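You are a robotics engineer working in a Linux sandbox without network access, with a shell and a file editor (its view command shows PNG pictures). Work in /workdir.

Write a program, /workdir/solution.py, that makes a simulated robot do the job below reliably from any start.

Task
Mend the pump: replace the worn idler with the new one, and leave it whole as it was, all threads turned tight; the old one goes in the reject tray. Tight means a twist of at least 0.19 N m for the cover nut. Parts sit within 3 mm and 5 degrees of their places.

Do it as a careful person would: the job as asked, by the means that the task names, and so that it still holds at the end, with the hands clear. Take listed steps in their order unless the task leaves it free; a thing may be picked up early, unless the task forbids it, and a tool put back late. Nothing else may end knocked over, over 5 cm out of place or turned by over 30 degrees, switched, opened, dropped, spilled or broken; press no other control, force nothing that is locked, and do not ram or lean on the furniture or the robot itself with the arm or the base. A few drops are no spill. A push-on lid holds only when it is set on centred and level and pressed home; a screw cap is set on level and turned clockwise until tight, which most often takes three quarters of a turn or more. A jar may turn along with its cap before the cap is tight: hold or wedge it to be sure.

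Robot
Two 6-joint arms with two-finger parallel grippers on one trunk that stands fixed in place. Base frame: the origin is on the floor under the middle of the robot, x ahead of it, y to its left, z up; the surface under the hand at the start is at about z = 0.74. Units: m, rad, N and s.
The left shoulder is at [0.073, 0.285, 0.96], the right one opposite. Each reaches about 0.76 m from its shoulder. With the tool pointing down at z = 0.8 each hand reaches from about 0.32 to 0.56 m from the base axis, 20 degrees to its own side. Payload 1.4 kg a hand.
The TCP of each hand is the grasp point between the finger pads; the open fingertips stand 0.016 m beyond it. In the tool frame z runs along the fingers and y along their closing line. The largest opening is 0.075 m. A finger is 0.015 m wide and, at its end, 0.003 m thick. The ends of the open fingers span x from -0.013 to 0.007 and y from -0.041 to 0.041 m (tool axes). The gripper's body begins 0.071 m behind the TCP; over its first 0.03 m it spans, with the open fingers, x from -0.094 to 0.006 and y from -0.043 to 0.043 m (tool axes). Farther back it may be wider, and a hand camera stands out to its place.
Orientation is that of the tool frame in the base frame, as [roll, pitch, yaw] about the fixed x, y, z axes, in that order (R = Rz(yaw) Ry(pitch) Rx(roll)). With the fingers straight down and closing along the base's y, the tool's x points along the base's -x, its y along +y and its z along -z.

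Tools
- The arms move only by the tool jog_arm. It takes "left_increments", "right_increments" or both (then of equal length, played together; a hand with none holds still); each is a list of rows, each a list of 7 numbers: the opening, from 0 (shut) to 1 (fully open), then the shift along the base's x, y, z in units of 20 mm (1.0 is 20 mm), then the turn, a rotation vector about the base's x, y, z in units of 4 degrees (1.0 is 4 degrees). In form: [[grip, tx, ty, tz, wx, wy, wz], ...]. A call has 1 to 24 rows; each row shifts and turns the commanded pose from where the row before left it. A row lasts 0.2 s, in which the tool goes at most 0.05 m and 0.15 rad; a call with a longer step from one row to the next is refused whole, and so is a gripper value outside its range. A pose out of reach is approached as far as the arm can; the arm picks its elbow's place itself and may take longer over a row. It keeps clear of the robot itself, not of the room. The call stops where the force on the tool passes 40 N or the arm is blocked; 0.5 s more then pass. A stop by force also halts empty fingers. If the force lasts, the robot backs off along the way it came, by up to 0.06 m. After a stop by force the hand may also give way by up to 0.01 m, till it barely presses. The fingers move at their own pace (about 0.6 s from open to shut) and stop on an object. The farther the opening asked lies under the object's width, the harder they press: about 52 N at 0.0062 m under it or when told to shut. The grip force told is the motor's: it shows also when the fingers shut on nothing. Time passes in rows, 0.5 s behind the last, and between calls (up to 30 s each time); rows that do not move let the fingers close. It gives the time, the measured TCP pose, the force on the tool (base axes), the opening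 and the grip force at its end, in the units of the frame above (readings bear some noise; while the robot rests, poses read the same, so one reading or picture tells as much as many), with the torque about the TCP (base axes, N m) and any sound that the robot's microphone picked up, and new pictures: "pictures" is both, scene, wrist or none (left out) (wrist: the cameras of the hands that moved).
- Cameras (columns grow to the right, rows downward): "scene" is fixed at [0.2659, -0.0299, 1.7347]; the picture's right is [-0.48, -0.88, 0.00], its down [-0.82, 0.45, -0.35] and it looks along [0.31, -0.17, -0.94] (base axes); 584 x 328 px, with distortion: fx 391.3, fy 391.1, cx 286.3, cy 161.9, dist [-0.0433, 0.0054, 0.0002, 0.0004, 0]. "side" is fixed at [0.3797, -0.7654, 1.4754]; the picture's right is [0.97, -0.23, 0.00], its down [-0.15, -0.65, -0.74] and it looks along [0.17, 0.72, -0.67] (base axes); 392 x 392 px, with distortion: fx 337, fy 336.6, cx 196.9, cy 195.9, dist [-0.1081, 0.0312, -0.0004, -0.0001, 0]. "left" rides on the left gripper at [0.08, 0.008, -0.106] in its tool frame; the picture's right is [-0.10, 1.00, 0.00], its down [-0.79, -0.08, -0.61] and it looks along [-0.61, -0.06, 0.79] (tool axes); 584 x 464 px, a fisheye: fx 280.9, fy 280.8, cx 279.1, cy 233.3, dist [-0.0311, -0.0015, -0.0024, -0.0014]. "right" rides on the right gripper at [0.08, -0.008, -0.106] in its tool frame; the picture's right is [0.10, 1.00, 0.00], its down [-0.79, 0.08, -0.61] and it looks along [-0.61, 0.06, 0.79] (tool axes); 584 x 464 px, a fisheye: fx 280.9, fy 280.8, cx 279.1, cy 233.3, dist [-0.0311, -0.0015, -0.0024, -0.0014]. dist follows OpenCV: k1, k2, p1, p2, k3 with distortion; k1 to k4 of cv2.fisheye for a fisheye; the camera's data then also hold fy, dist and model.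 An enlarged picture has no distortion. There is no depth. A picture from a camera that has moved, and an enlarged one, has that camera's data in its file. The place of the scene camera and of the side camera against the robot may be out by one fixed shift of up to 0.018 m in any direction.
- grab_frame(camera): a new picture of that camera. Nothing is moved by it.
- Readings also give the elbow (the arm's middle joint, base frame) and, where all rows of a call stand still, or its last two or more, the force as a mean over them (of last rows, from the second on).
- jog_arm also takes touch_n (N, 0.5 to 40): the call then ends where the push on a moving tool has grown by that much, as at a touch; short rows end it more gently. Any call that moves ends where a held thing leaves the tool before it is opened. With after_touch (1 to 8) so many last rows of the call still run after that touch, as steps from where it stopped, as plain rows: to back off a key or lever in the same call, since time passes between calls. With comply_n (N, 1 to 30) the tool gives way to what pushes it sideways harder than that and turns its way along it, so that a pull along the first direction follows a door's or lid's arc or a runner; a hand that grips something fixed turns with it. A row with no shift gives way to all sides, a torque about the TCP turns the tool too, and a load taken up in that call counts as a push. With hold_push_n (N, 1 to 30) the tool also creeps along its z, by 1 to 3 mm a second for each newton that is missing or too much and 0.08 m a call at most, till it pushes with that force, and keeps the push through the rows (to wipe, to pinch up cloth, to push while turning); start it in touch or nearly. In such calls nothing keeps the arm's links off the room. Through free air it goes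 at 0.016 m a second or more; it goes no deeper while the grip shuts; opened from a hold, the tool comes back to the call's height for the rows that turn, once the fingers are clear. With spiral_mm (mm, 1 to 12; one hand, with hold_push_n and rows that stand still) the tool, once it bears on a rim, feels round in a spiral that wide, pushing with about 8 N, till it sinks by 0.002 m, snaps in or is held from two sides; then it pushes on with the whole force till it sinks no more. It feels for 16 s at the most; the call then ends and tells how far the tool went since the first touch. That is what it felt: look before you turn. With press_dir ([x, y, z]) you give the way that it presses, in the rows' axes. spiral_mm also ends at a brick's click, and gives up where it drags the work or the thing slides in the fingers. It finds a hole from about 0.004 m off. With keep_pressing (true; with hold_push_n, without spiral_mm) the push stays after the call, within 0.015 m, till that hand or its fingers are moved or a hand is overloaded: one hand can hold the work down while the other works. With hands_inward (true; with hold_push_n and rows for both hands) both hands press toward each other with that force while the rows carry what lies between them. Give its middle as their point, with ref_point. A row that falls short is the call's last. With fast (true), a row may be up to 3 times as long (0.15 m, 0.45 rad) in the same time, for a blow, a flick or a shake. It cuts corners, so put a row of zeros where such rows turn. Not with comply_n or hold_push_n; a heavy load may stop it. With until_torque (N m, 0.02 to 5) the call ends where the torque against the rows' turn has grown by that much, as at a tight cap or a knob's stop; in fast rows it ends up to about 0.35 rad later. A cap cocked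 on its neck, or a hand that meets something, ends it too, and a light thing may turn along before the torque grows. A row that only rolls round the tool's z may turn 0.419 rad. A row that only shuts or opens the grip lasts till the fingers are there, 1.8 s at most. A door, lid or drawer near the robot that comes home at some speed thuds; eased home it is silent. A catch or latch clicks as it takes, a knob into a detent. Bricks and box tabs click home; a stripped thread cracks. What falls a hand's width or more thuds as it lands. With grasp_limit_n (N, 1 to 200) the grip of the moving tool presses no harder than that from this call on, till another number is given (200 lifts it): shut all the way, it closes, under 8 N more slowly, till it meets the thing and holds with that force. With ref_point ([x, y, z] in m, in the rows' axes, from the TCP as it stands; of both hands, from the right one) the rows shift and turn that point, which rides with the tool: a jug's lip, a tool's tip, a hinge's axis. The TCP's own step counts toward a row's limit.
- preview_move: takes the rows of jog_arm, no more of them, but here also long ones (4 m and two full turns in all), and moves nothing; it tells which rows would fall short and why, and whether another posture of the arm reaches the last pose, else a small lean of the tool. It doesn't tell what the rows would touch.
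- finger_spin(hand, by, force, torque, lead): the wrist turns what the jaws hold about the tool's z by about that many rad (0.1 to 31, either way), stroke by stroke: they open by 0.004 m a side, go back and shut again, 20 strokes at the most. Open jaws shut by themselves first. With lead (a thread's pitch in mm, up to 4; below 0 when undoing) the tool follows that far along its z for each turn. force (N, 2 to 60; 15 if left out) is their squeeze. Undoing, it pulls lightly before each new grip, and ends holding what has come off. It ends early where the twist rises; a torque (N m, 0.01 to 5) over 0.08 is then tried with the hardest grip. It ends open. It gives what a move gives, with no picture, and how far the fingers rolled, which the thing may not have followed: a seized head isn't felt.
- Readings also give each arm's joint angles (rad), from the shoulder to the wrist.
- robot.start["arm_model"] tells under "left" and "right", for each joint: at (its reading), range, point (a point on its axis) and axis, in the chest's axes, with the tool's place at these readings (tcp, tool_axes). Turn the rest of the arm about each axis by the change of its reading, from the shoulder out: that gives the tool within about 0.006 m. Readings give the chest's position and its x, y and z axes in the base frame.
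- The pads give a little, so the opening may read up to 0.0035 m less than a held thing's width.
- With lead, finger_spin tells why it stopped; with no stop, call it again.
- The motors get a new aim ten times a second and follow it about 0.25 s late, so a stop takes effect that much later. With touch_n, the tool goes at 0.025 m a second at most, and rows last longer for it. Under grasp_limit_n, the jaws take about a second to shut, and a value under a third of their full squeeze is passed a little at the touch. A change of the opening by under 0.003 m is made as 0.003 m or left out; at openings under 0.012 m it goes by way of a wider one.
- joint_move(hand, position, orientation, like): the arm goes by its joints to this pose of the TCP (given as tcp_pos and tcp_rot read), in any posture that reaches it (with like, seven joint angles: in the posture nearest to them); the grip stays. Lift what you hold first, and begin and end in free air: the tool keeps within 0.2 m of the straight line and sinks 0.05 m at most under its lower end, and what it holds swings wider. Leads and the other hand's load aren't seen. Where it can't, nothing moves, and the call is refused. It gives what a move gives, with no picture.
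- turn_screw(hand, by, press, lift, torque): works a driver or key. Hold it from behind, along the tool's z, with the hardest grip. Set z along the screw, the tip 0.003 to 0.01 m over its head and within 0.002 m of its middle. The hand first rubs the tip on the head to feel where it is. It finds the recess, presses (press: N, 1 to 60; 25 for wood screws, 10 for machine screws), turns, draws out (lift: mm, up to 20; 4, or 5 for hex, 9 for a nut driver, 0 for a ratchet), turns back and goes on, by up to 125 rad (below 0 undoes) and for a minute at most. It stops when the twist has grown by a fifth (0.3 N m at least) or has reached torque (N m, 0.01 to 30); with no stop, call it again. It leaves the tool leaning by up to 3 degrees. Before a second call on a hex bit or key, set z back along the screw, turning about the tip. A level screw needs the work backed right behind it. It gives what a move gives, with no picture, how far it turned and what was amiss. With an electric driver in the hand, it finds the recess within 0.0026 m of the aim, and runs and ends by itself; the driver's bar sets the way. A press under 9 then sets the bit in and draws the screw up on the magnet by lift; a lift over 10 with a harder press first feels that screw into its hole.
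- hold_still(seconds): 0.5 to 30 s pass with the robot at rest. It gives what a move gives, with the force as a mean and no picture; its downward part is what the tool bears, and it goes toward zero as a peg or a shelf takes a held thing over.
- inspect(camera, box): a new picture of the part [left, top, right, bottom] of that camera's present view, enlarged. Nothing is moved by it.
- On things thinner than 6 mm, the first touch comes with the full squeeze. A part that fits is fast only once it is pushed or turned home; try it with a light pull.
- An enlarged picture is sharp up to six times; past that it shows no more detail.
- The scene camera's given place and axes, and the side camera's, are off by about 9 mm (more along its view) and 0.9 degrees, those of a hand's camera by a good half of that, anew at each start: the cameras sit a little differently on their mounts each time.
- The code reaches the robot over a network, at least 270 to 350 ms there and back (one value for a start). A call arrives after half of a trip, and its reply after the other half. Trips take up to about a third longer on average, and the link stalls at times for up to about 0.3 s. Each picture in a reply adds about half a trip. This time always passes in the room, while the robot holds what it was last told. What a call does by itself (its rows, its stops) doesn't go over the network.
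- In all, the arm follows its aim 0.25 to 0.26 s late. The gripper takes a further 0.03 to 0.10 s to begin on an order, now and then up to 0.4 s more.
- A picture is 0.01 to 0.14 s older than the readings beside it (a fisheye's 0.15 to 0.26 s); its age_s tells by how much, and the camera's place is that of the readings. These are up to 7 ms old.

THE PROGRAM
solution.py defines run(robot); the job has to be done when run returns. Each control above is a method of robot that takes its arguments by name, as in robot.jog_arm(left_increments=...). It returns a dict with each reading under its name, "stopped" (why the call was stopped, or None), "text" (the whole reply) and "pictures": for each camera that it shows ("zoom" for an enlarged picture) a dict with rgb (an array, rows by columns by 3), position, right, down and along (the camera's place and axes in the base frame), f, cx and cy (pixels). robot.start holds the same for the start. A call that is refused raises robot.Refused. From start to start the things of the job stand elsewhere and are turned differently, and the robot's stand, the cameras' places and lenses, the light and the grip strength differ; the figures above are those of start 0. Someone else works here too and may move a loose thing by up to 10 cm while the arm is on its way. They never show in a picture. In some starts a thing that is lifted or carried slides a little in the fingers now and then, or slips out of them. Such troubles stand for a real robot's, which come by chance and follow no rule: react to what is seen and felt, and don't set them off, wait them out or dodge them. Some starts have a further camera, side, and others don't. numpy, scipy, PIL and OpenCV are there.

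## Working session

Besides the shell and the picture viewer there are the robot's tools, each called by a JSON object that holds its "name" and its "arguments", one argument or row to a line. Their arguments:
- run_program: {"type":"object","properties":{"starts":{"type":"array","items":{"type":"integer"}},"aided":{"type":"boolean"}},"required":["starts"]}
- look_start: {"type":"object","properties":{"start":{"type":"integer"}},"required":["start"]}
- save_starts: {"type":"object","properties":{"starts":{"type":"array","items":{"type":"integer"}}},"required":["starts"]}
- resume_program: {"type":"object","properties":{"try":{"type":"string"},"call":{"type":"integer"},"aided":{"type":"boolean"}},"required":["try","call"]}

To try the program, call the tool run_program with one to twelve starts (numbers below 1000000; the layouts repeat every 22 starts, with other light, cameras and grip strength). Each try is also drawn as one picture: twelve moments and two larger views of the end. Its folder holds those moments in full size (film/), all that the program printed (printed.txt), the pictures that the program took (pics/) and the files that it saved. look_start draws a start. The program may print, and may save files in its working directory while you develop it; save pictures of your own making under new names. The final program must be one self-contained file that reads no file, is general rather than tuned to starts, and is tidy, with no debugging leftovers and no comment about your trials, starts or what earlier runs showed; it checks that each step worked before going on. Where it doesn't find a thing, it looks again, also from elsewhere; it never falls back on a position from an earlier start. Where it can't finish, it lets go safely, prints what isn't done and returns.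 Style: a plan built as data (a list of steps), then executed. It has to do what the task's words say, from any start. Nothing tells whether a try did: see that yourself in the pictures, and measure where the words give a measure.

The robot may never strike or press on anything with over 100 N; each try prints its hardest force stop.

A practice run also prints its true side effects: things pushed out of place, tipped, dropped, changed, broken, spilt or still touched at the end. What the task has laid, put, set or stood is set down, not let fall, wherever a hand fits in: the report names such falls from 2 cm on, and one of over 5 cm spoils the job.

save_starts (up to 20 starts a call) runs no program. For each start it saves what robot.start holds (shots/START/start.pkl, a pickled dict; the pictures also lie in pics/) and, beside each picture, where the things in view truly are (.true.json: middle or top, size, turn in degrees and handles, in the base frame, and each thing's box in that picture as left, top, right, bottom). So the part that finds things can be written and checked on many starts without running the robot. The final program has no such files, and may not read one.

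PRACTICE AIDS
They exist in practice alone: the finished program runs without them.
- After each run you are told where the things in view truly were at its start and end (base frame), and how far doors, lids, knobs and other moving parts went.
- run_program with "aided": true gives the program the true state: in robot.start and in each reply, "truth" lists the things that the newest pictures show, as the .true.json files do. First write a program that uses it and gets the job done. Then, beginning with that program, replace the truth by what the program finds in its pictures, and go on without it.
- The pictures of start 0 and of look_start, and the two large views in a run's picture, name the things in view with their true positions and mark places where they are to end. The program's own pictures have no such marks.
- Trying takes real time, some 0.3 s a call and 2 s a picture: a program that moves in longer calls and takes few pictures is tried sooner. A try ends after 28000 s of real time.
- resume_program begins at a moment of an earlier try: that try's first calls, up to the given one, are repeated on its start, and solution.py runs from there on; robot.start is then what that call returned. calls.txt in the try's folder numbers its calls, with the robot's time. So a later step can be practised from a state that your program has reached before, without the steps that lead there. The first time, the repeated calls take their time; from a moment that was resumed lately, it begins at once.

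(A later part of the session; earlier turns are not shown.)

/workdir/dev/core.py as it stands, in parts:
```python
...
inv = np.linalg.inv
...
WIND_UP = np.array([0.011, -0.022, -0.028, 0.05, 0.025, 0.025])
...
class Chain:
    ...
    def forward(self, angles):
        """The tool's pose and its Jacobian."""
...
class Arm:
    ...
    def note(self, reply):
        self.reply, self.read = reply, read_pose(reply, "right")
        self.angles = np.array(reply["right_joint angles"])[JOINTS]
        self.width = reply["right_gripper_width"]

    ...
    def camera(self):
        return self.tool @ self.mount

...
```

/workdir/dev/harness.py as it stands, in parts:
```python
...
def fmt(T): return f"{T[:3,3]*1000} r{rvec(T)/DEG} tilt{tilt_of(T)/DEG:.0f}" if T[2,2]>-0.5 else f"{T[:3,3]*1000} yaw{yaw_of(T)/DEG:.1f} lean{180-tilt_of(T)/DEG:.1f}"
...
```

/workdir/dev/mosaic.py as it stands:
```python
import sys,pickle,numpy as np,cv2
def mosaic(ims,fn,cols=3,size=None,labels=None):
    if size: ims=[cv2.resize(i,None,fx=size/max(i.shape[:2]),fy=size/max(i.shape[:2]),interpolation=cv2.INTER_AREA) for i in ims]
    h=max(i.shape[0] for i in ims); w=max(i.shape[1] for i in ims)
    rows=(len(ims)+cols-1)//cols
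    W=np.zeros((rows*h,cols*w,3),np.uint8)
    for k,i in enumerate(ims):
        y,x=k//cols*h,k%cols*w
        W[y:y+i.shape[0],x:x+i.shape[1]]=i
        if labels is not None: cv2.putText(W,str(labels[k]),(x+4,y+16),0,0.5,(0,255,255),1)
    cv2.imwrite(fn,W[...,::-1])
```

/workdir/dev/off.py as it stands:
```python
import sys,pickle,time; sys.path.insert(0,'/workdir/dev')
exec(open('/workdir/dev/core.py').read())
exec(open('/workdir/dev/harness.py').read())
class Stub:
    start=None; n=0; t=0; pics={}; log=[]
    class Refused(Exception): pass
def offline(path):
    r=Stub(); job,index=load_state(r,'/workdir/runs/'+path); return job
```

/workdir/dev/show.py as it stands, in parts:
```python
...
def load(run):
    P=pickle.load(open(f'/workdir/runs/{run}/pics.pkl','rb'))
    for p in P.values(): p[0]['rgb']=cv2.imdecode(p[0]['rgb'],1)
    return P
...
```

View /workdir/runs/036_start66/film.png

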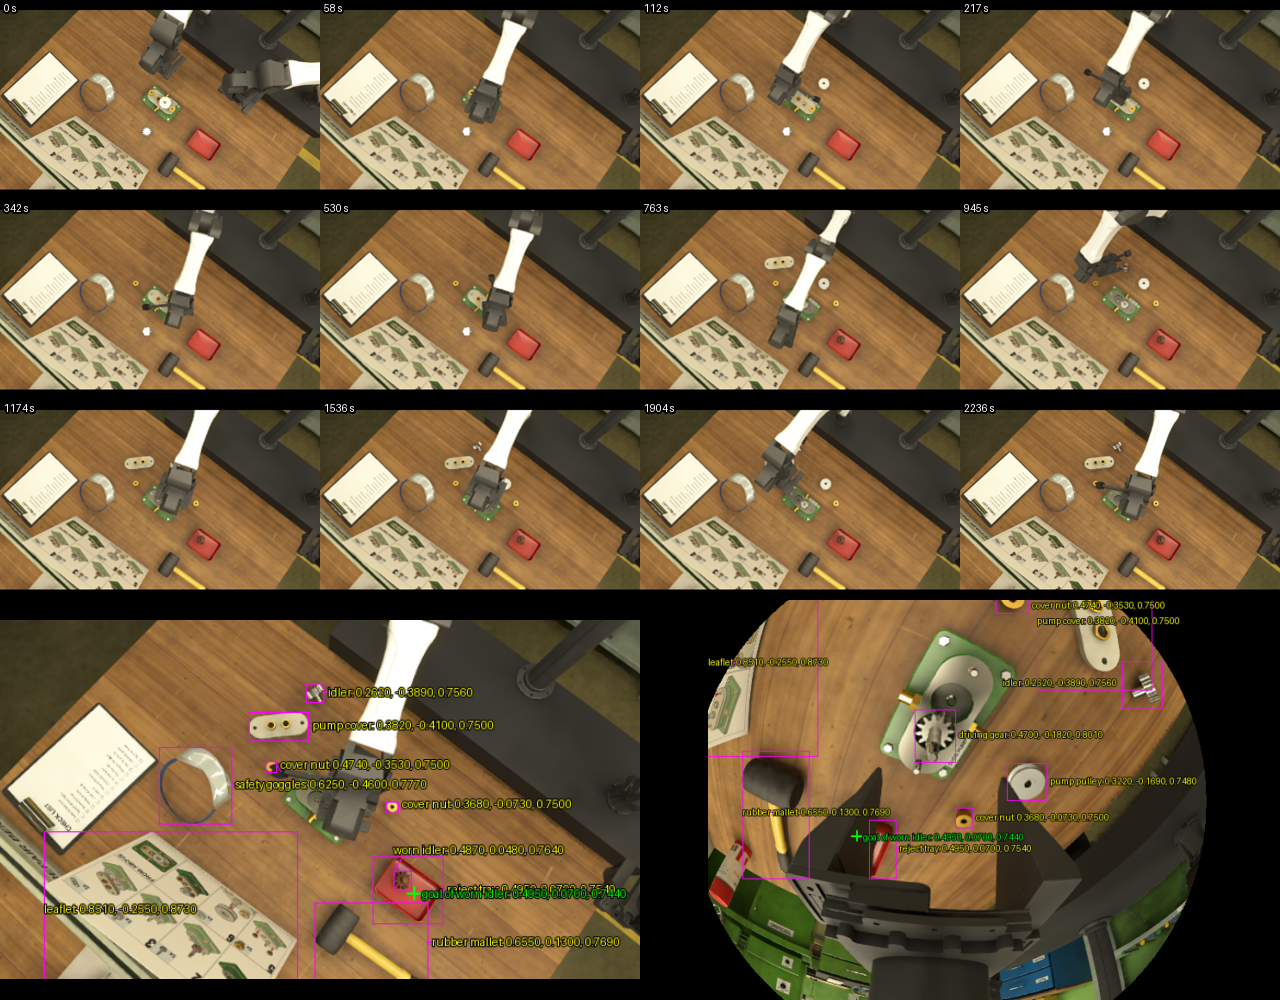

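```bash
cd /workdir && sed -n 373,433p runs/036_start67/log.txt | sed 's/  */ /g' | cut -c1-175 | grep -v "any_way_up\|> fetch\|> park\|> take"; sed -n 760,776p runs/036_start67/log.txt | sed 's/  */ /g' | cut -c1-175; grep -n "choose_goal" runs/036_start67/log.txt | head -5 | sed 's/  */ /g'
```

```text
 = any_grip(new idler) -> grip w13 o33 [ 1.57 -9.43 24.61] r[-65.36 55.35 82.71] tilt77
 examine #396 new idler True 0.70/209 guess [172.52 -43.45 27.06] -> [171.87 -44.14 27.54] yaw45.7 lean57.3
 > steer(new idler, ., 0.0030) #396 t813.5
 examine #398 new idler True 0.71/210 guess [171.87 -44.14 27.54] -> [172.47 -44.07 27.93] yaw45.4 lean57.3
 > steer(new idler, ., 0.0012) #398 t817.6
 examine #400 new idler True 0.71/203 guess [172.47 -44.07 27.93] -> [168.83 -52.62 29.31] yaw41.2 lean56.1
 examine #402 new idler True 0.70/199 guess [168.83 -52.62 29.31] -> [166.17 -56.77 29.43] yaw42.3 lean56.6
 examine #404 new idler True 0.39/110 guess [166.17 -56.77 29.43] -> [170.05 -56.14 29.49] yaw64.6 lean56.6
Setback: the new idler lies otherwise than it seemed.
 = any_grip(new idler) -> grip w40 o60 [ 2.85 -7.66 4.48] r[-72.13 50.13 91.41] tilt77
 examine #407 new idler True 0.22/64 guess [170.05 -56.14 29.49] -> [154.49 -65.58 27.21] yaw56.7 lean57.2
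 > steer(new idler, ., 0.0030) #407 t842.0
 examine #409 new idler True 0.73/214 guess [154.49 -65.58 27.21] -> [155.76 -64.95 28.61] yaw56.8 lean57.4
 > steer(new idler, ., 0.0012) #409 t853.8
 examine #411 new idler True 0.79/229 guess [155.76 -64.95 28.61] -> [157.2 -67.42 23.59] yaw56.5 lean56.7
 #412 {} t861.1 F[-0.9, -1.3, 14.4] M[1.24, -0.9, -0.11] w0.0596 g0.0 stops so far: 1, the hardest at 45 N | stopped in row 7 (right hand): the force on the tool passed its li
Setback: the arm was stopped: stopped in row 7 (right hand): the force on the tool passed its limit at 45 N (the readings are from after the stop); the commanded pose is now t
 = any_grip(new idler) -> grip w13 o33 [ 5.17 -6.34 25.49] r[-83.66 39.72 105.89] tilt77
 examine #415 new idler True 0.67/198 guess [157.2 -67.42 23.59] -> [154.15 -65.49 27.22] yaw56.8 lean57.3
 > steer(new idler, ., 0.0030) #415 t865.1
 examine #417 new idler True 0.70/211 guess [154.15 -65.49 27.22] -> [155.76 -65.47 27.3 ] yaw56.2 lean57.3
 examine #419 new idler True 0.69/204 guess [155.76 -65.47 27.3 ] -> [155.67 -65.47 27.5 ] yaw56.6 lean57.3
 > steer(new idler, ., 0.0012) #419 t873.7
 examine #421 new idler True 0.26/72 guess [155.67 -65.47 27.5 ] -> [160.5 -77.87 26.32] yaw47.7 lean56.4
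 examine #423 new idler True 0.24/65 guess [160.5 -77.87 26.32] -> [161.6 -94.69 23.9 ] yaw40.6 lean57.4
 examine #425 new idler True 0.17/47 guess [161.6 -94.69 23.9 ] -> [ 129.49 -124.07 25.3 ] yaw15.4 lean58.6
Setback: the new idler lies otherwise than it seemed.
 = any_grip(new idler) -> grip w13 o33 [ 3.62 -7.61 25.64] r[-76.78 48.5 94.46] tilt78
Setback: the arm was stopped: something is in its way.
 = any_grip(new idler) -> grip w13 o33 [ 3.62 -7.61 25.64] r[-76.78 48.5 94.46] tilt78
 examine #430 new idler True 0.63/191 guess [ 129.49 -124.07 25.3 ] -> [ 129.59 -124.22 26.81] yaw14.3 lean57.2
 > steer(new idler, ., 0.0030) #430 t919.5
 examine #432 new idler True 0.66/198 guess [ 129.59 -124.22 26.81] -> [ 130.69 -123.73 27.63] yaw13.7 lean57.2
 > steer(new idler, ., 0.0012) #432 t923.5
 examine #434 new idler True 0.24/65 guess [ 130.69 -123.73 27.63] -> [ 124.56 -133.28 26.71] yaw16.8 lean56.6
 examine #436 new idler True 0.21/57 guess [ 124.56 -133.28 26.71] -> [ 119.04 -152.71 26.03] yaw20.3 lean56.6
 #437 {} t949.5 F[0.7, 0.7, 6.2] M[0.03, 0.0, 0.01] w0.0329 g0.1 stops so far: 2, the hardest at 45 N | stopped in row 8 (right hand): the force on the tool passed its limit a
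Setback: the arm was stopped: stopped in row 8 (right hand): the force on the tool passed its limit at 45 N (the readings are from after the stop); the commanded pose is now t
drive [-18. 0. 24.] r[0. 0. 0.27] tilt0
===== 11 fit ('cover',) #715 t2189.4 cpu1020
> fetch(cover, .) #715 t2189.4
 = grip_for(cover, .) -> grip w58 o75 [ 4.02 0. 20.43] yaw-0.0 lean10.0
 > take(cover, grip w58 o75 [ 4.02 0. 20.43] yaw-0.0 lean10.0) #715 t2189.4
 examine #719 cover True 0.87/315 0.87/314 guess [ 380.86 -146.85 1.98] -> [ 382.53 -144.52 0.65] r[ -0. -0. -179.08] tilt0
 > steer(cover, ., 0.0030) #719 t2200.3
 examine #721 cover True 0.87/316 0.87/315 guess [ 382.53 -144.52 0.65] -> [ 382.96 -144.78 0.75] r[ -0. -0. -179.16] tilt0
 examine #723 cover True 0.85/307 0.84/306 guess [ 382.96 -144.78 0.75] -> [ 382.12 -144.76 0.68] r[ -0. -0. -179.08] tilt0
 > steer(cover, ., 0.0012) #723 t2208.3
 examine #725 cover True 0.87/314 0.86/313 guess [ 382.12 -144.76 0.68] -> [ 382.43 -144.9 0.78] r[ -0. -0. -179.15] tilt0
 #727 {'grasp_limit_n': 60} t2218.0 F[-0.7, 0.2, 1.4] M[0.05, 0.07, -0.05] w0.0573 g56.7 stops so far: 3, the hardest at 45 N
 > lift() #727 t2218.0
 #728 {'touch_n': 20} t2219.9 F[0.5, 0.3, -3.9] M[0.03, -0.04, 0.0] w0.0573 g57.2 stops so far: 3, the hardest at 45 N
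= choose_goal(.) -> [ 0. 0. 42.] r[0. 0. 0.] tilt0
> insert([ 0. 0. 42.] r[0. 0. 0.] tilt0) #728 t2219.9
 NOTE dropped cover [ 358.57 -120.56 96.66] r[ -2.21 -1.49 -162.79] tilt2
28:= choose_goal(.) -> [ -10. -145. 0.] r[ 0. 0. 15.] tilt0
128: = choose_goal(.) -> [ 95. -130. 0.] r[ 0. 0. 90.] tilt0
299: = choose_goal(.) -> [-115. -115. 0.] r[0. 0. 0.] tilt0
316:= choose_goal(.) -> [ 380. -145. 0.] r[ 0. 0. 180.] tilt0
333:= choose_goal(.) -> [-248.12 14.55 8.95] r[ 23.83 -8.91 133.31] tilt20
```

```bash
cd /workdir/dev && cat > k12.py <<'E'
from off import *
run=sys.argv[1]; job=offline(f'{run}/state_{sys.argv[2]}.pkl'); arm=job.arm
L={n:(nm,k,r) for n,nm,k,r in pickle.load(open(f'../runs/{run}/log.pkl','rb'))}
for n in map(int,sys.argv[3:]):
    nm,k,r=L[n]; arm.note(r); T=arm.tool; a,b=arm.chain.forward(arm.angles)[0],arm.chain.forward(arm.angles+WIND_UP)[0]
    print(n,fmt(T),'zaxis',T[:3,2],'x',T[:3,0],'q',arm.angles,'wind',(b-a)[:3,3]*1000,'in tool',(inv(a)@b)[:3,3]*1000,'cam',arm.camera[:3,3]*1000,'base',arm.read[:3,3],'F',r['right_force'],r['right_moment'],len(k['right_increments']),(r['stopped'] or '')[:60])
E
python3 k12.py 036_start67 458 397 399 410 412 420 426 437 720; echo; sed -n "$(grep -n 'FOUND 413' ../runs/036_start66/log.txt | cut -d: -f1),+70p" ../runs/036_start66/log.txt | sed 's/  */ /g' | cut -c1-150 | grep -v "any_way_up\|> fetch\|> park\|> take" | head -44; grep "stopped in" ../runs/036_start66/log.txt | grep -v "touch_n\|Setback" | sed 's/  */ /g'| cut -c1-90
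```

```text
FOUND 413 [17.78 -5.39 52.87] r[-91.11 -47.57 44.95] tilt99 base [ 468.19 -199.56 792.51]
TRUTH [('idler', [0.474, -0.201, 0.791], 98), ('worn idler', [0.487, 0.048, 0.764], 0)]
 = any_grip(new idler) -> grip w40 o60 [-0.79 -7.62 3.66] r[-51.3 56.87 72.42] tilt71
 examine #416 new idler True 0.69/204 guess [17.78 -5.39 52.87] -> [15.17 -4.62 52.39] r[-89.95 -47.69 45.73] tilt98
 > steer(new idler, ., 0.0030) #416 t809.3
 examine #418 new idler True 0.73/212 guess [15.17 -4.62 52.39] -> [18.66 -5.3 55.06] r[-90.64 -48.11 43.24] tilt99
 examine #420 new idler True 0.67/197 guess [18.66 -5.3 55.06] -> [18.26 -5.11 54.3 ] r[-91.49 -47.69 45.59] tilt99
 > steer(new idler, ., 0.0012) #420 t824.5
 examine #422 new idler True 0.77/219 guess [18.26 -5.11 54.3 ] -> [18.61 -5.22 54.59] r[-90.95 -46.86 45.01] tilt99
 #424 {'grasp_limit_n': 60} t833.5 F[-3.3, -1.5, -0.1] M[0.05, -0.01, -0.03] w0.0413 g51.8 
 > lift() #424 t833.5
 #425 {'touch_n': 20} t835.3 F[0.2, 0.3, -3.2] M[-0.03, -0.02, -0.01] w0.0413 g52.8 
 = choose_goal(.) -> [ 62.33 -134.42 19.14] r[-55.13 47.93 -60.82] tilt69
 > set_down([ 62.33 -134.42 19.14] r[-55.13 47.93 -60.82] tilt69) #425 t835.3
 #429 {'touch_n': 6} t850.2 F[-0.4, 1.4, 3.7] M[0.03, -0.03, 0.01] w0.0413 g51.8 stopped in row 11 (right hand): the force on the tool changed by as m
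 #430 {'touch_n': 6} t851.8 F[1.0, 2.1, 1.1] M[-0.02, -0.02, 0.0] w0.0413 g51.5 stopped in row 4 (right hand): the force on the tool changed by as muc
 examine #433 new idler True 0.13/39 guess [ 59.98 -138.05 19.12] -> [ 112.31 -142.37 16.11] r[ 65.18 14.28 -103.31] tilt57
 = any_grip(new idler) -> grip w13 o33 [-3.19 1.2 38.7 ] yaw-20.7 lean36.9
 examine #436 new idler True 0.59/115 guess [ 112.31 -142.37 16.11] -> [ 107.78 -142.23 14.15] r[ 55.96 12.28 -106.7 ] tilt49
 > steer(new idler, ., 0.0030) #436 t866.1
 examine #438 new idler True 0.65/111 guess [ 107.78 -142.23 14.15] -> [ 108.95 -141.64 8.81] r[ 49.91 10.2 -108.13] tilt43
 examine #440 new idler True 0.57/96 guess [ 108.95 -141.64 8.81] -> [ 97.26 -153.54 26.69] yaw35.6 lean57.2
Setback: the new idler lies otherwise than it seemed.
 = any_grip(new idler) -> grip w13 o33 [ 9.46 -3.1 26.2 ] r[-113.49 18.11 120.89] tilt86
 examine #443 new idler True 0.70/206 guess [ 97.26 -153.54 26.69] -> [ 97.74 -154.63 25.83] yaw35.6 lean56.8
 > steer(new idler, ., 0.0030) #443 t900.2
 examine #445 new idler True 0.69/203 guess [ 97.74 -154.63 25.83] -> [ 97.78 -154.72 25.54] yaw35.7 lean56.9
 > steer(new idler, ., 0.0012) #445 t911.6
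 examine #447 new idler True 0.68/194 guess [ 97.78 -154.72 25.54] -> [ 93.39 -161.2 26.98] yaw38.3 lean57.0
 examine #449 new idler True 0.29/87 guess [ 93.39 -161.2 26.98] -> [ 82.13 -153.21 26.5 ] yaw33.7 lean57.8
Setback: the new idler lies otherwise than it seemed.
 = any_grip(new idler) -> grip w13 o33 [ 8.47 2.71 27.16] r[ 115.29 18.01 -119.79] tilt88
 examine #452 new idler True 0.64/193 guess [ 82.13 -153.21 26.5 ] -> [ 81.97 -153.47 23.54] yaw32.9 lean58.5
 > steer(new idler, ., 0.0030) #452 t947.1
 examine #454 new idler True 0.71/208 guess [ 81.97 -153.47 23.54] -> [ 82.09 -153.57 23.55] yaw33.0 lean58.5
 > steer(new idler, ., 0.0012) #454 t958.5
 examine #456 new idler True 0.64/183 guess [ 82.09 -153.57 23.55] -> [ 73.12 -155.64 22.75] yaw29.9 lean57.0
 examine #458 new idler True 0.35/98 guess [ 73.12 -155.64 22.75] -> [ 61.59 -159.83 21.47] yaw26.8 lean56.8
 examine #460 new idler True 0.39/109 guess [ 61.59 -159.83 21.47] -> [ 46.33 -162.57 19.59] yaw22.4 lean58.2
 examine #462 new idler True 0.38/96 guess [ 46.33 -162.57 19.59] -> [ 31.32 -163.06 17.59] yaw17.5 lean58.8
Setback: the hand does not come to rest at the new idler.
 = any_grip(new idler) -> grip w13 o33 [ 8.21 -1.4 25.77] r[-109.14 9.24 133.28] tilt79
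 #464 {} t998.9 F[0.1, -1.5, 5.3] M[-0.12, 0.05, 0.05] w0.033 g0.1 stops so far: 1, the hardest at 61 N | stopped in row 6 (right hand): the force on 
Setback: the arm was stopped: something is in its way.
 #464 {} t998.9 F[0.1, -1.5, 5.3] M[-0.12, 0.05, 0.05] w0.033 g0.1 stops so far: 1, the ha
 #511 {} t1252.8 F[0.6, -0.6, 0.4] M[-0.02, 0.02, -0.04] w0.049 g0.1 the right forearm lea
 #517 {} t1277.8 F[-2.0, -1.3, 6.6] M[-0.08, 0.18, 0.05] w0.033 g0.2 the right forearm lea
 #523 {} t1301.6 F[1.6, 0.6, -1.2] M[0.03, -0.04, -0.01] w0.033 g0.0 the right forearm lea
 #535 {} t1344.4 F[1.4, 2.6, 14.6] M[1.36, -0.55, -0.1] w0.0325 g0.0 hardest press of base
 #548 {} t1388.0 F[-0.6, -0.9, 1.8] M[0.05, -0.01, 0.04] w0.022 g0.1 hardest press of baseTraceback (most recent call last):
  File "/workdir/dev/k12.py", line 2, in <module>
    run=sys.argv[1]; job=offline(f'{run}/state_{sys.argv[2]}.pkl'); arm=job.arm
                         ~~~~~~~^^^^^^^^^^^^^^^^^^^^^^^^^^^^^^^^^^
  File "/workdir/dev/off.py", line 8, in offline
    r=Stub(); job,index=load_state(r,'/workdir/runs/'+path); return job
                        ~~~~~~~~~~^^^^^^^^^^^^^^^^^^^^^^^^^
  File "<string>", line 65, in load_state
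FileNotFoundError: [Errno 2] No such file or directory: '/workdir/runs/036_start67/state_458.pkl'
```

```bash
cd /workdir/dev && ls ../runs/036_start67 | grep state | tr '\n' ' '; s=$(grep -m1 "ASTRAY" ../runs/036_start67/log.txt | awk '{print $NF}'); python3 k12.py 036_start67 $s 397 399 410 412 420 426 437 720 | sed 's/  */ /g'; echo; python3 k12.py 036_start66 475 446 455 464 511 517 523 535 548 | sed 's/  */ /g'; grep "#511\|#535 {" ../runs/036_start66/log.txt | cut -c80-330
```

```text
state_1.pkl state_140.pkl state_20.pkl state_325.pkl state_345.pkl state_365.pkl state_368.pkl state_37.pkl state_384.pkl state_449.pkl state_467.pkl state_469.pkl state_5.pkl state_506.pkl state_527.pkl state_578.pkl state_711.pkl state_715.pkl state_733.pkl state_740.pkl state_750.pkl state_786.pkl state_799.pkl state_829.pkl 397 [156.6 -25.19 68.72] yaw-59.4 lean22.4 zaxis [ 0.32 -0.21 -0.92] x [ 0.45 -0.82 0.34] q [ 0.24 1.05 1.04 1.34 1.81 -0.19] wind [ 0.56 1.47 18.2 ] in tool [ 4.92 -2.07 -17.47] cam [163. -67.81 199.52] base [ 0.44 -0.26 0.81] F [-3.9, -1.6, 1.6] [-0.03, 0.01, -0.05] 12 
399 [160.98 -20.59 23.72] yaw-59.8 lean21.9 zaxis [ 0.3 -0.22 -0.93] x [ 0.45 -0.83 0.34] q [ 0.22 1.16 1.03 1.26 1.8 -0.21] wind [ 2.09 1.85 18.11] in tool [ 3.46 -2.1 -17.88] cam [169.07 -62.26 154.73] base [ 0.45 -0.26 0.76] F [0.1, 0.4, 1.0] [-0.05, 0.03, 0.01] 13 
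410 [148.11 -62.99 47.22] yaw-62.4 lean24.2 zaxis [ 0.34 -0.22 -0.91] x [ 0.4 -0.84 0.36] q [ 0.28 0.98 1.3 1.2 1.82 -0.09] wind [ 2.4 1.65 17.05] in tool [ 3.22 -3.06 -16.72] cam [ 147.34 -105.94 178.06] base [ 0.41 -0.25 0.79] F [-0.6, 1.1, 27.7] [2.4, -1.72, -0.01] 13 
412 [146.69 -61.83 52.82] yaw-62.5 lean24.5 zaxis [ 0.35 -0.22 -0.91] x [ 0.4 -0.85 0.36] q [ 0.29 0.97 1.28 1.22 1.83 -0.09] wind [ 2.17 1.61 17.15] in tool [ 3.46 -3.13 -16.73] cam [ 145.09 -104.82 183.64] base [ 0.41 -0.24 0.79] F [-0.9, -1.3, 14.4] [1.24, -0.9, -0.11] 12 stopped in row 7 (right hand): the force on the tool passed 
420 [153.01 -52.94 37.74] yaw-70.8 lean23.5 zaxis [ 0.1 -0.39 -0.92] x [ 0.31 -0.86 0.4 ] q [ 0.16 1.14 1.03 1.38 1.59 -0.11] wind [ 1.58 1.18 17.39] in tool [ 5.26 1.19 -16.65] cam [171.99 -80.54 171.31] base [ 0.42 -0.25 0.78] F [5.3, 1.2, 17.3] [-0.09, 0.1, 0.0] 14 
426 [152.14 -44.08 55.7 ] yaw-73.1 lean24.6 zaxis [-0.27 -0.32 -0.91] x [ 0.32 -0.92 0.22] q [ 0.03 1.04 1.13 1.31 1.27 -0.25] wind [ 0.14 1.01 16.4 ] in tool [ 3.63 6.7 -14.55] cam [213.08 -84.34 172.45] base [ 0.43 -0.25 0.8 ] F [0.6, -0.4, -2.5] [-0.01, -0.02, -0.03] 4 
437 [ 122.13 -140.73 38.53] yaw-96.9 lean26.7 zaxis [ 0.03 -0.45 -0.89] x [-0.13 -0.89 0.44] q [0.19 0.88 1.58 1.14 1.5 0.36] wind [ 3.39 0.68 13.95] in tool [ 3.33 -0.1 -13.98] cam [ 113.19 -165.52 173.7 ] base [ 0.33 -0.22 0.78] F [0.7, 0.7, 6.2] [0.03, 0.0, 0.01] 11 stopped in row 8 (right hand): the force on the tool passed 
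720 [ 379.47 -144.69 47.5 ] yaw-180.0 lean10.9 zaxis [ 0.19 -0. -0.98] x [-0.98 -0. -0.19] q [-0.63 0.44 2.09 0.51 1.71 0.99] wind [ 2.89 -2.18 11.84] in tool [ -4.02 3.14 -11.29] cam [ 277.38 -149.09 139.83] base [ 0.33 -0.48 0.79] F [-0.6, 0.7, 1.4] [0.0, 0.06, 0.0] 10 

446 [ 110.42 -139.17 34.51] yaw-132.3 lean32.9 zaxis [-0.27 -0.47 -0.84] x [-0.6 -0.6 0.53] q [-0.21 0.91 1.62 1.14 1.4 0.42] wind [ 3.83 -0.93 13.14] in tool [ 3.87 0.64 -13.14] cam [ 95.16 -137.31 170.81] base [ 0.33 -0.31 0.77] F [1.5, -0.7, 7.4] [0.06, 0.09, 0.0] 12 
455 [ 101.32 -146.44 31.47] yaw-164.8 lean32.6 zaxis [-0.53 -0.11 -0.84] x [-0.81 -0.23 0.54] q [-0.41 0.7 2.06 0.72 1.11 0.76] wind [ 4.06 -1.77 9.07] in tool [ 2.15 4.08 -8.98] cam [ 95.66 -155.69 168.21] base [ 0.32 -0.3 0.77] F [0.7, -3.4, 9.9] [0.05, 0.09, -0.02] 10 
464 [ 105.58 -143.74 19.96] yaw-158.3 lean20.8 zaxis [-0.32 0.15 -0.93] x [-0.89 -0.39 0.24] q [-0.36 0.47 2.37 0.26 1.2 0.77] wind [ 4.92 -1.99 7.5 ] in tool [-2.31 5.73 -6.8 ] cam [ 71.21 -194.51 142.66] base [ 0.32 -0.31 0.76] F [0.1, -1.5, 5.3] [-0.12, 0.05, 0.05] 6 stopped in row 6 (right hand): the force on the tool passed 
511 [ 76.07 -178.16 71.68] yaw-45.5 lean40.1 zaxis [ 0.32 -0.56 -0.77] x [ 0.59 -0.52 0.62] q [ 0.3 0.84 1.7 1.28 1.71 -0.48] wind [ 4.84 0.96 15. ] in tool [ 6.03 0.31 -14.59] cam [ 90.39 -155.24 206.16] base [ 0.29 -0.27 0.81] F [0.6, -0.6, 0.4] [-0.02, 0.02, -0.04] 11 stopped in row 2 (right hand): the arm was blocked (forearm 
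517 [ 61.91 -172.85 58.67] yaw-45.0 lean36.6 zaxis [ 0.28 -0.53 -0.8 ] x [ 0.62 -0.54 0.57] q [ 0.32 0.85 1.7 1.22 1.67 -0.49] wind [ 4.67 1.09 14.89] in tool [ 5.05 0.51 -14.8 ] cam [ 82.58 -155.71 193.18] base [ 0.3 -0.26 0.8 ] F [-2.0, -1.3, 6.6] [-0.08, 0.18, 0.05] 12 stopped in row 8 (right hand): the arm was blocked (forearm 
523 [ 60.5 -163.93 50.2 ] yaw-44.5 lean34.1 zaxis [ 0.31 -0.47 -0.83] x [ 0.62 -0.56 0.55] q [ 0.34 0.85 1.7 1.16 1.7 -0.47] wind [ 4.72 1.32 14.92] in tool [ 4.48 -0.32 -15.05] cam [ 78.41 -154.54 185.86] base [ 0.31 -0.26 0.79] F [1.6, 0.6, -1.2] [0.03, -0.04, -0.01] 12 stopped in row 4 (right hand): the arm was blocked; the comm
535 [ 82.47 -207.47 33.73] yaw-43.6 lean36.9 zaxis [ 0.57 -0.18 -0.8 ] x [ 0.55 -0.63 0.54] q [ 0.5 0.71 2.11 0.81 1.99 -0.26] wind [ 6.75 3.05 12.24] in tool [ 0.84 -6.36 -12.79] cam [ 65.3 -235.4 166.92] base [ 0.26 -0.28 0.77] F [1.4, 2.6, 14.6] [1.36, -0.55, -0.1] 11 stopped in row 8 (right hand): the force on the tool passed 
548 [ 129.08 -222.59 33.28] yaw-14.6 lean33.6 zaxis [ 0.55 -0.05 -0.83] x [ 0.8 -0.24 0.55] q [ 0.47 0.52 2.46 0.48 2.06 -0.82] wind [ 7.09 2.67 10.53] in tool [ 2.15 -7.25 -10.55] cam [ 132.99 -233.35 169.96] base [ 0.25 -0.32 0.77] F [-0.6, -0.9, 1.8] [0.05, -0.01, 0.04] 11 stopped in row 4 (right hand): the force on the tool passed 
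 right forearm leant on something, up to 23 N | stops so far: 2, the hardest at 61 N | stopped in row 2 (right hand): the arm was blocked (forearm on something outside); the commanded pose is now the measured one


tilt89) #511 t1252.8
dest press of base, trunk or arm so far: 45 N | stops so far: 5, the hardest at 61 N | stopped in row 8 (right hand): the force on the tool passed its limit at 44 N (the readings are from after the stop); the commanded pose is now the measured one
```

```bash
cd /workdir/dev && python3 - <<'E'
import pickle
L={n:(nm,k,r) for n,nm,k,r in pickle.load(open('../runs/036_start58/log.pkl','rb'))}
for n in 497,498,500: print(n,L[n][2]['right_tcp_pos'],L[n][2]['right_tcp_rot'],L[n][2]['left_tcp_pos'],[l for l in L[n][2]['text'].split('\n') if not l.startswith(('time','left_','right_','chest','truth','right joints'))])
E
grep "any_grip" ../runs/036_start58/log.txt | tail -1; cat k7.py; grep -h "examine #740\|examine #786" ../runs/036_start67/log.txt
```

```text
497 [0.3742, 0.1657, 0.8525] [-3.075, -0.311, -0.291] [0.2666, 0.3306, 0.9943] []
498 [0.3726, 0.1656, 0.8493] [-3.096, -0.316, -0.267] [0.2666, 0.3306, 0.9943] ['right hand out of reach, approached as far as the arm can: row 1 (row 1: the arm would meet the other arm; short by 0.014 m and 0.07 rad)']
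500 [0.3685, 0.158, 0.8512] [-3.114, -0.314, -0.26] [0.2666, 0.3306, 0.9943] []
    = any_grip(new idler) -> grip w40 o60 [ 7.8  -5.04  7.99] r[-19.56 -66.31 -28.84] tilt68
import sys,re,glob; sys.path.insert(0,'/workdir/dev')
from show import *
cv2.setNumThreads(1)
R=[]
for f in sorted(glob.glob('/workdir/runs/031_*/pics.pkl')):
    run=f.split('/')[-2]; P=load(run); log=open(f'/workdir/runs/{run}/log.txt').read()
    for n,name in re.findall(r'examine #(\d+) (.*?) True',log):
        p,s=P[int(n)]; v=View(p); C=s['tool']@s['mount']; pl=s['parts'][name][0]
        if pl is None: continue
        sh=SH[name]; B=[(SH[k],q) for k,(q,_) in s['parts'].items() if q is not None and k!=name]
        others=placed(B,inv(C))+[(Hand(s['width']),inv(s['mount']))]+([(SH[s['held']],inv(s['mount'])@s['in_hand'])] if s['held'] else [])
        F=inv(C)@pl; x,y=v.pixels(apply(F,sh.middle)); h=int(1.3*norm(sh.high-sh.middle)*v.focal[0]/F[2,3])
        crop=cv2.resize(cv2.getRectSubPix(v.rgb,(2*h,2*h),(float(x),float(y))),(100,100),interpolation=cv2.INTER_AREA)
        rng=np.random.default_rng(0); q=rng.uniform(sh.low,sh.high,(1500,3)); q=apply(F,q[sh.holds(q,-1*MM if sh is not IDLER else -3*MM)][:150]); px=v.pixels(q); ok=v.shows(px)&unhidden(q,np.zeros(3),others)
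        col=v.rgb[px[ok,1].astype(int),px[ok,0].astype(int)].astype(float)
        R.append((run[4:],int(n),name,likeness(v,sh,others,F),tilt_of(pl)/DEG,norm(F[:3,3]),col,crop))
pickle.dump(R,open('/workdir/dev/ex.pkl','wb'))
  examine #740 cover True 0.47/171 0.54/195 guess [-187.71  195.43    0.  ] -> [-188.07  197.31   -3.1 ] r[  0.     0.   122.04] tilt0
  examine #786 cover True 0.71/192 0.69/211 guess [ 0.  0. 42.] -> [ 0.    0.   32.25] r[  -0.     -0.   -179.61] tilt0
```

```bash
cd /workdir/dev && python3 - <<'E'
from mosaic import *
import glob
ims=[cv2.imread(sorted(glob.glob('../runs/036_start58/film/*'))[-1])[...,::-1]]+[cv2.imread(sorted(glob.glob(f'../runs/036_start{s}/film/*'))[2])[...,::-1] for s in(56,57,59,60,61,62,63,67)]
mosaic(ims,'m1.png',3,440)
E
```

```text
(no output)
```

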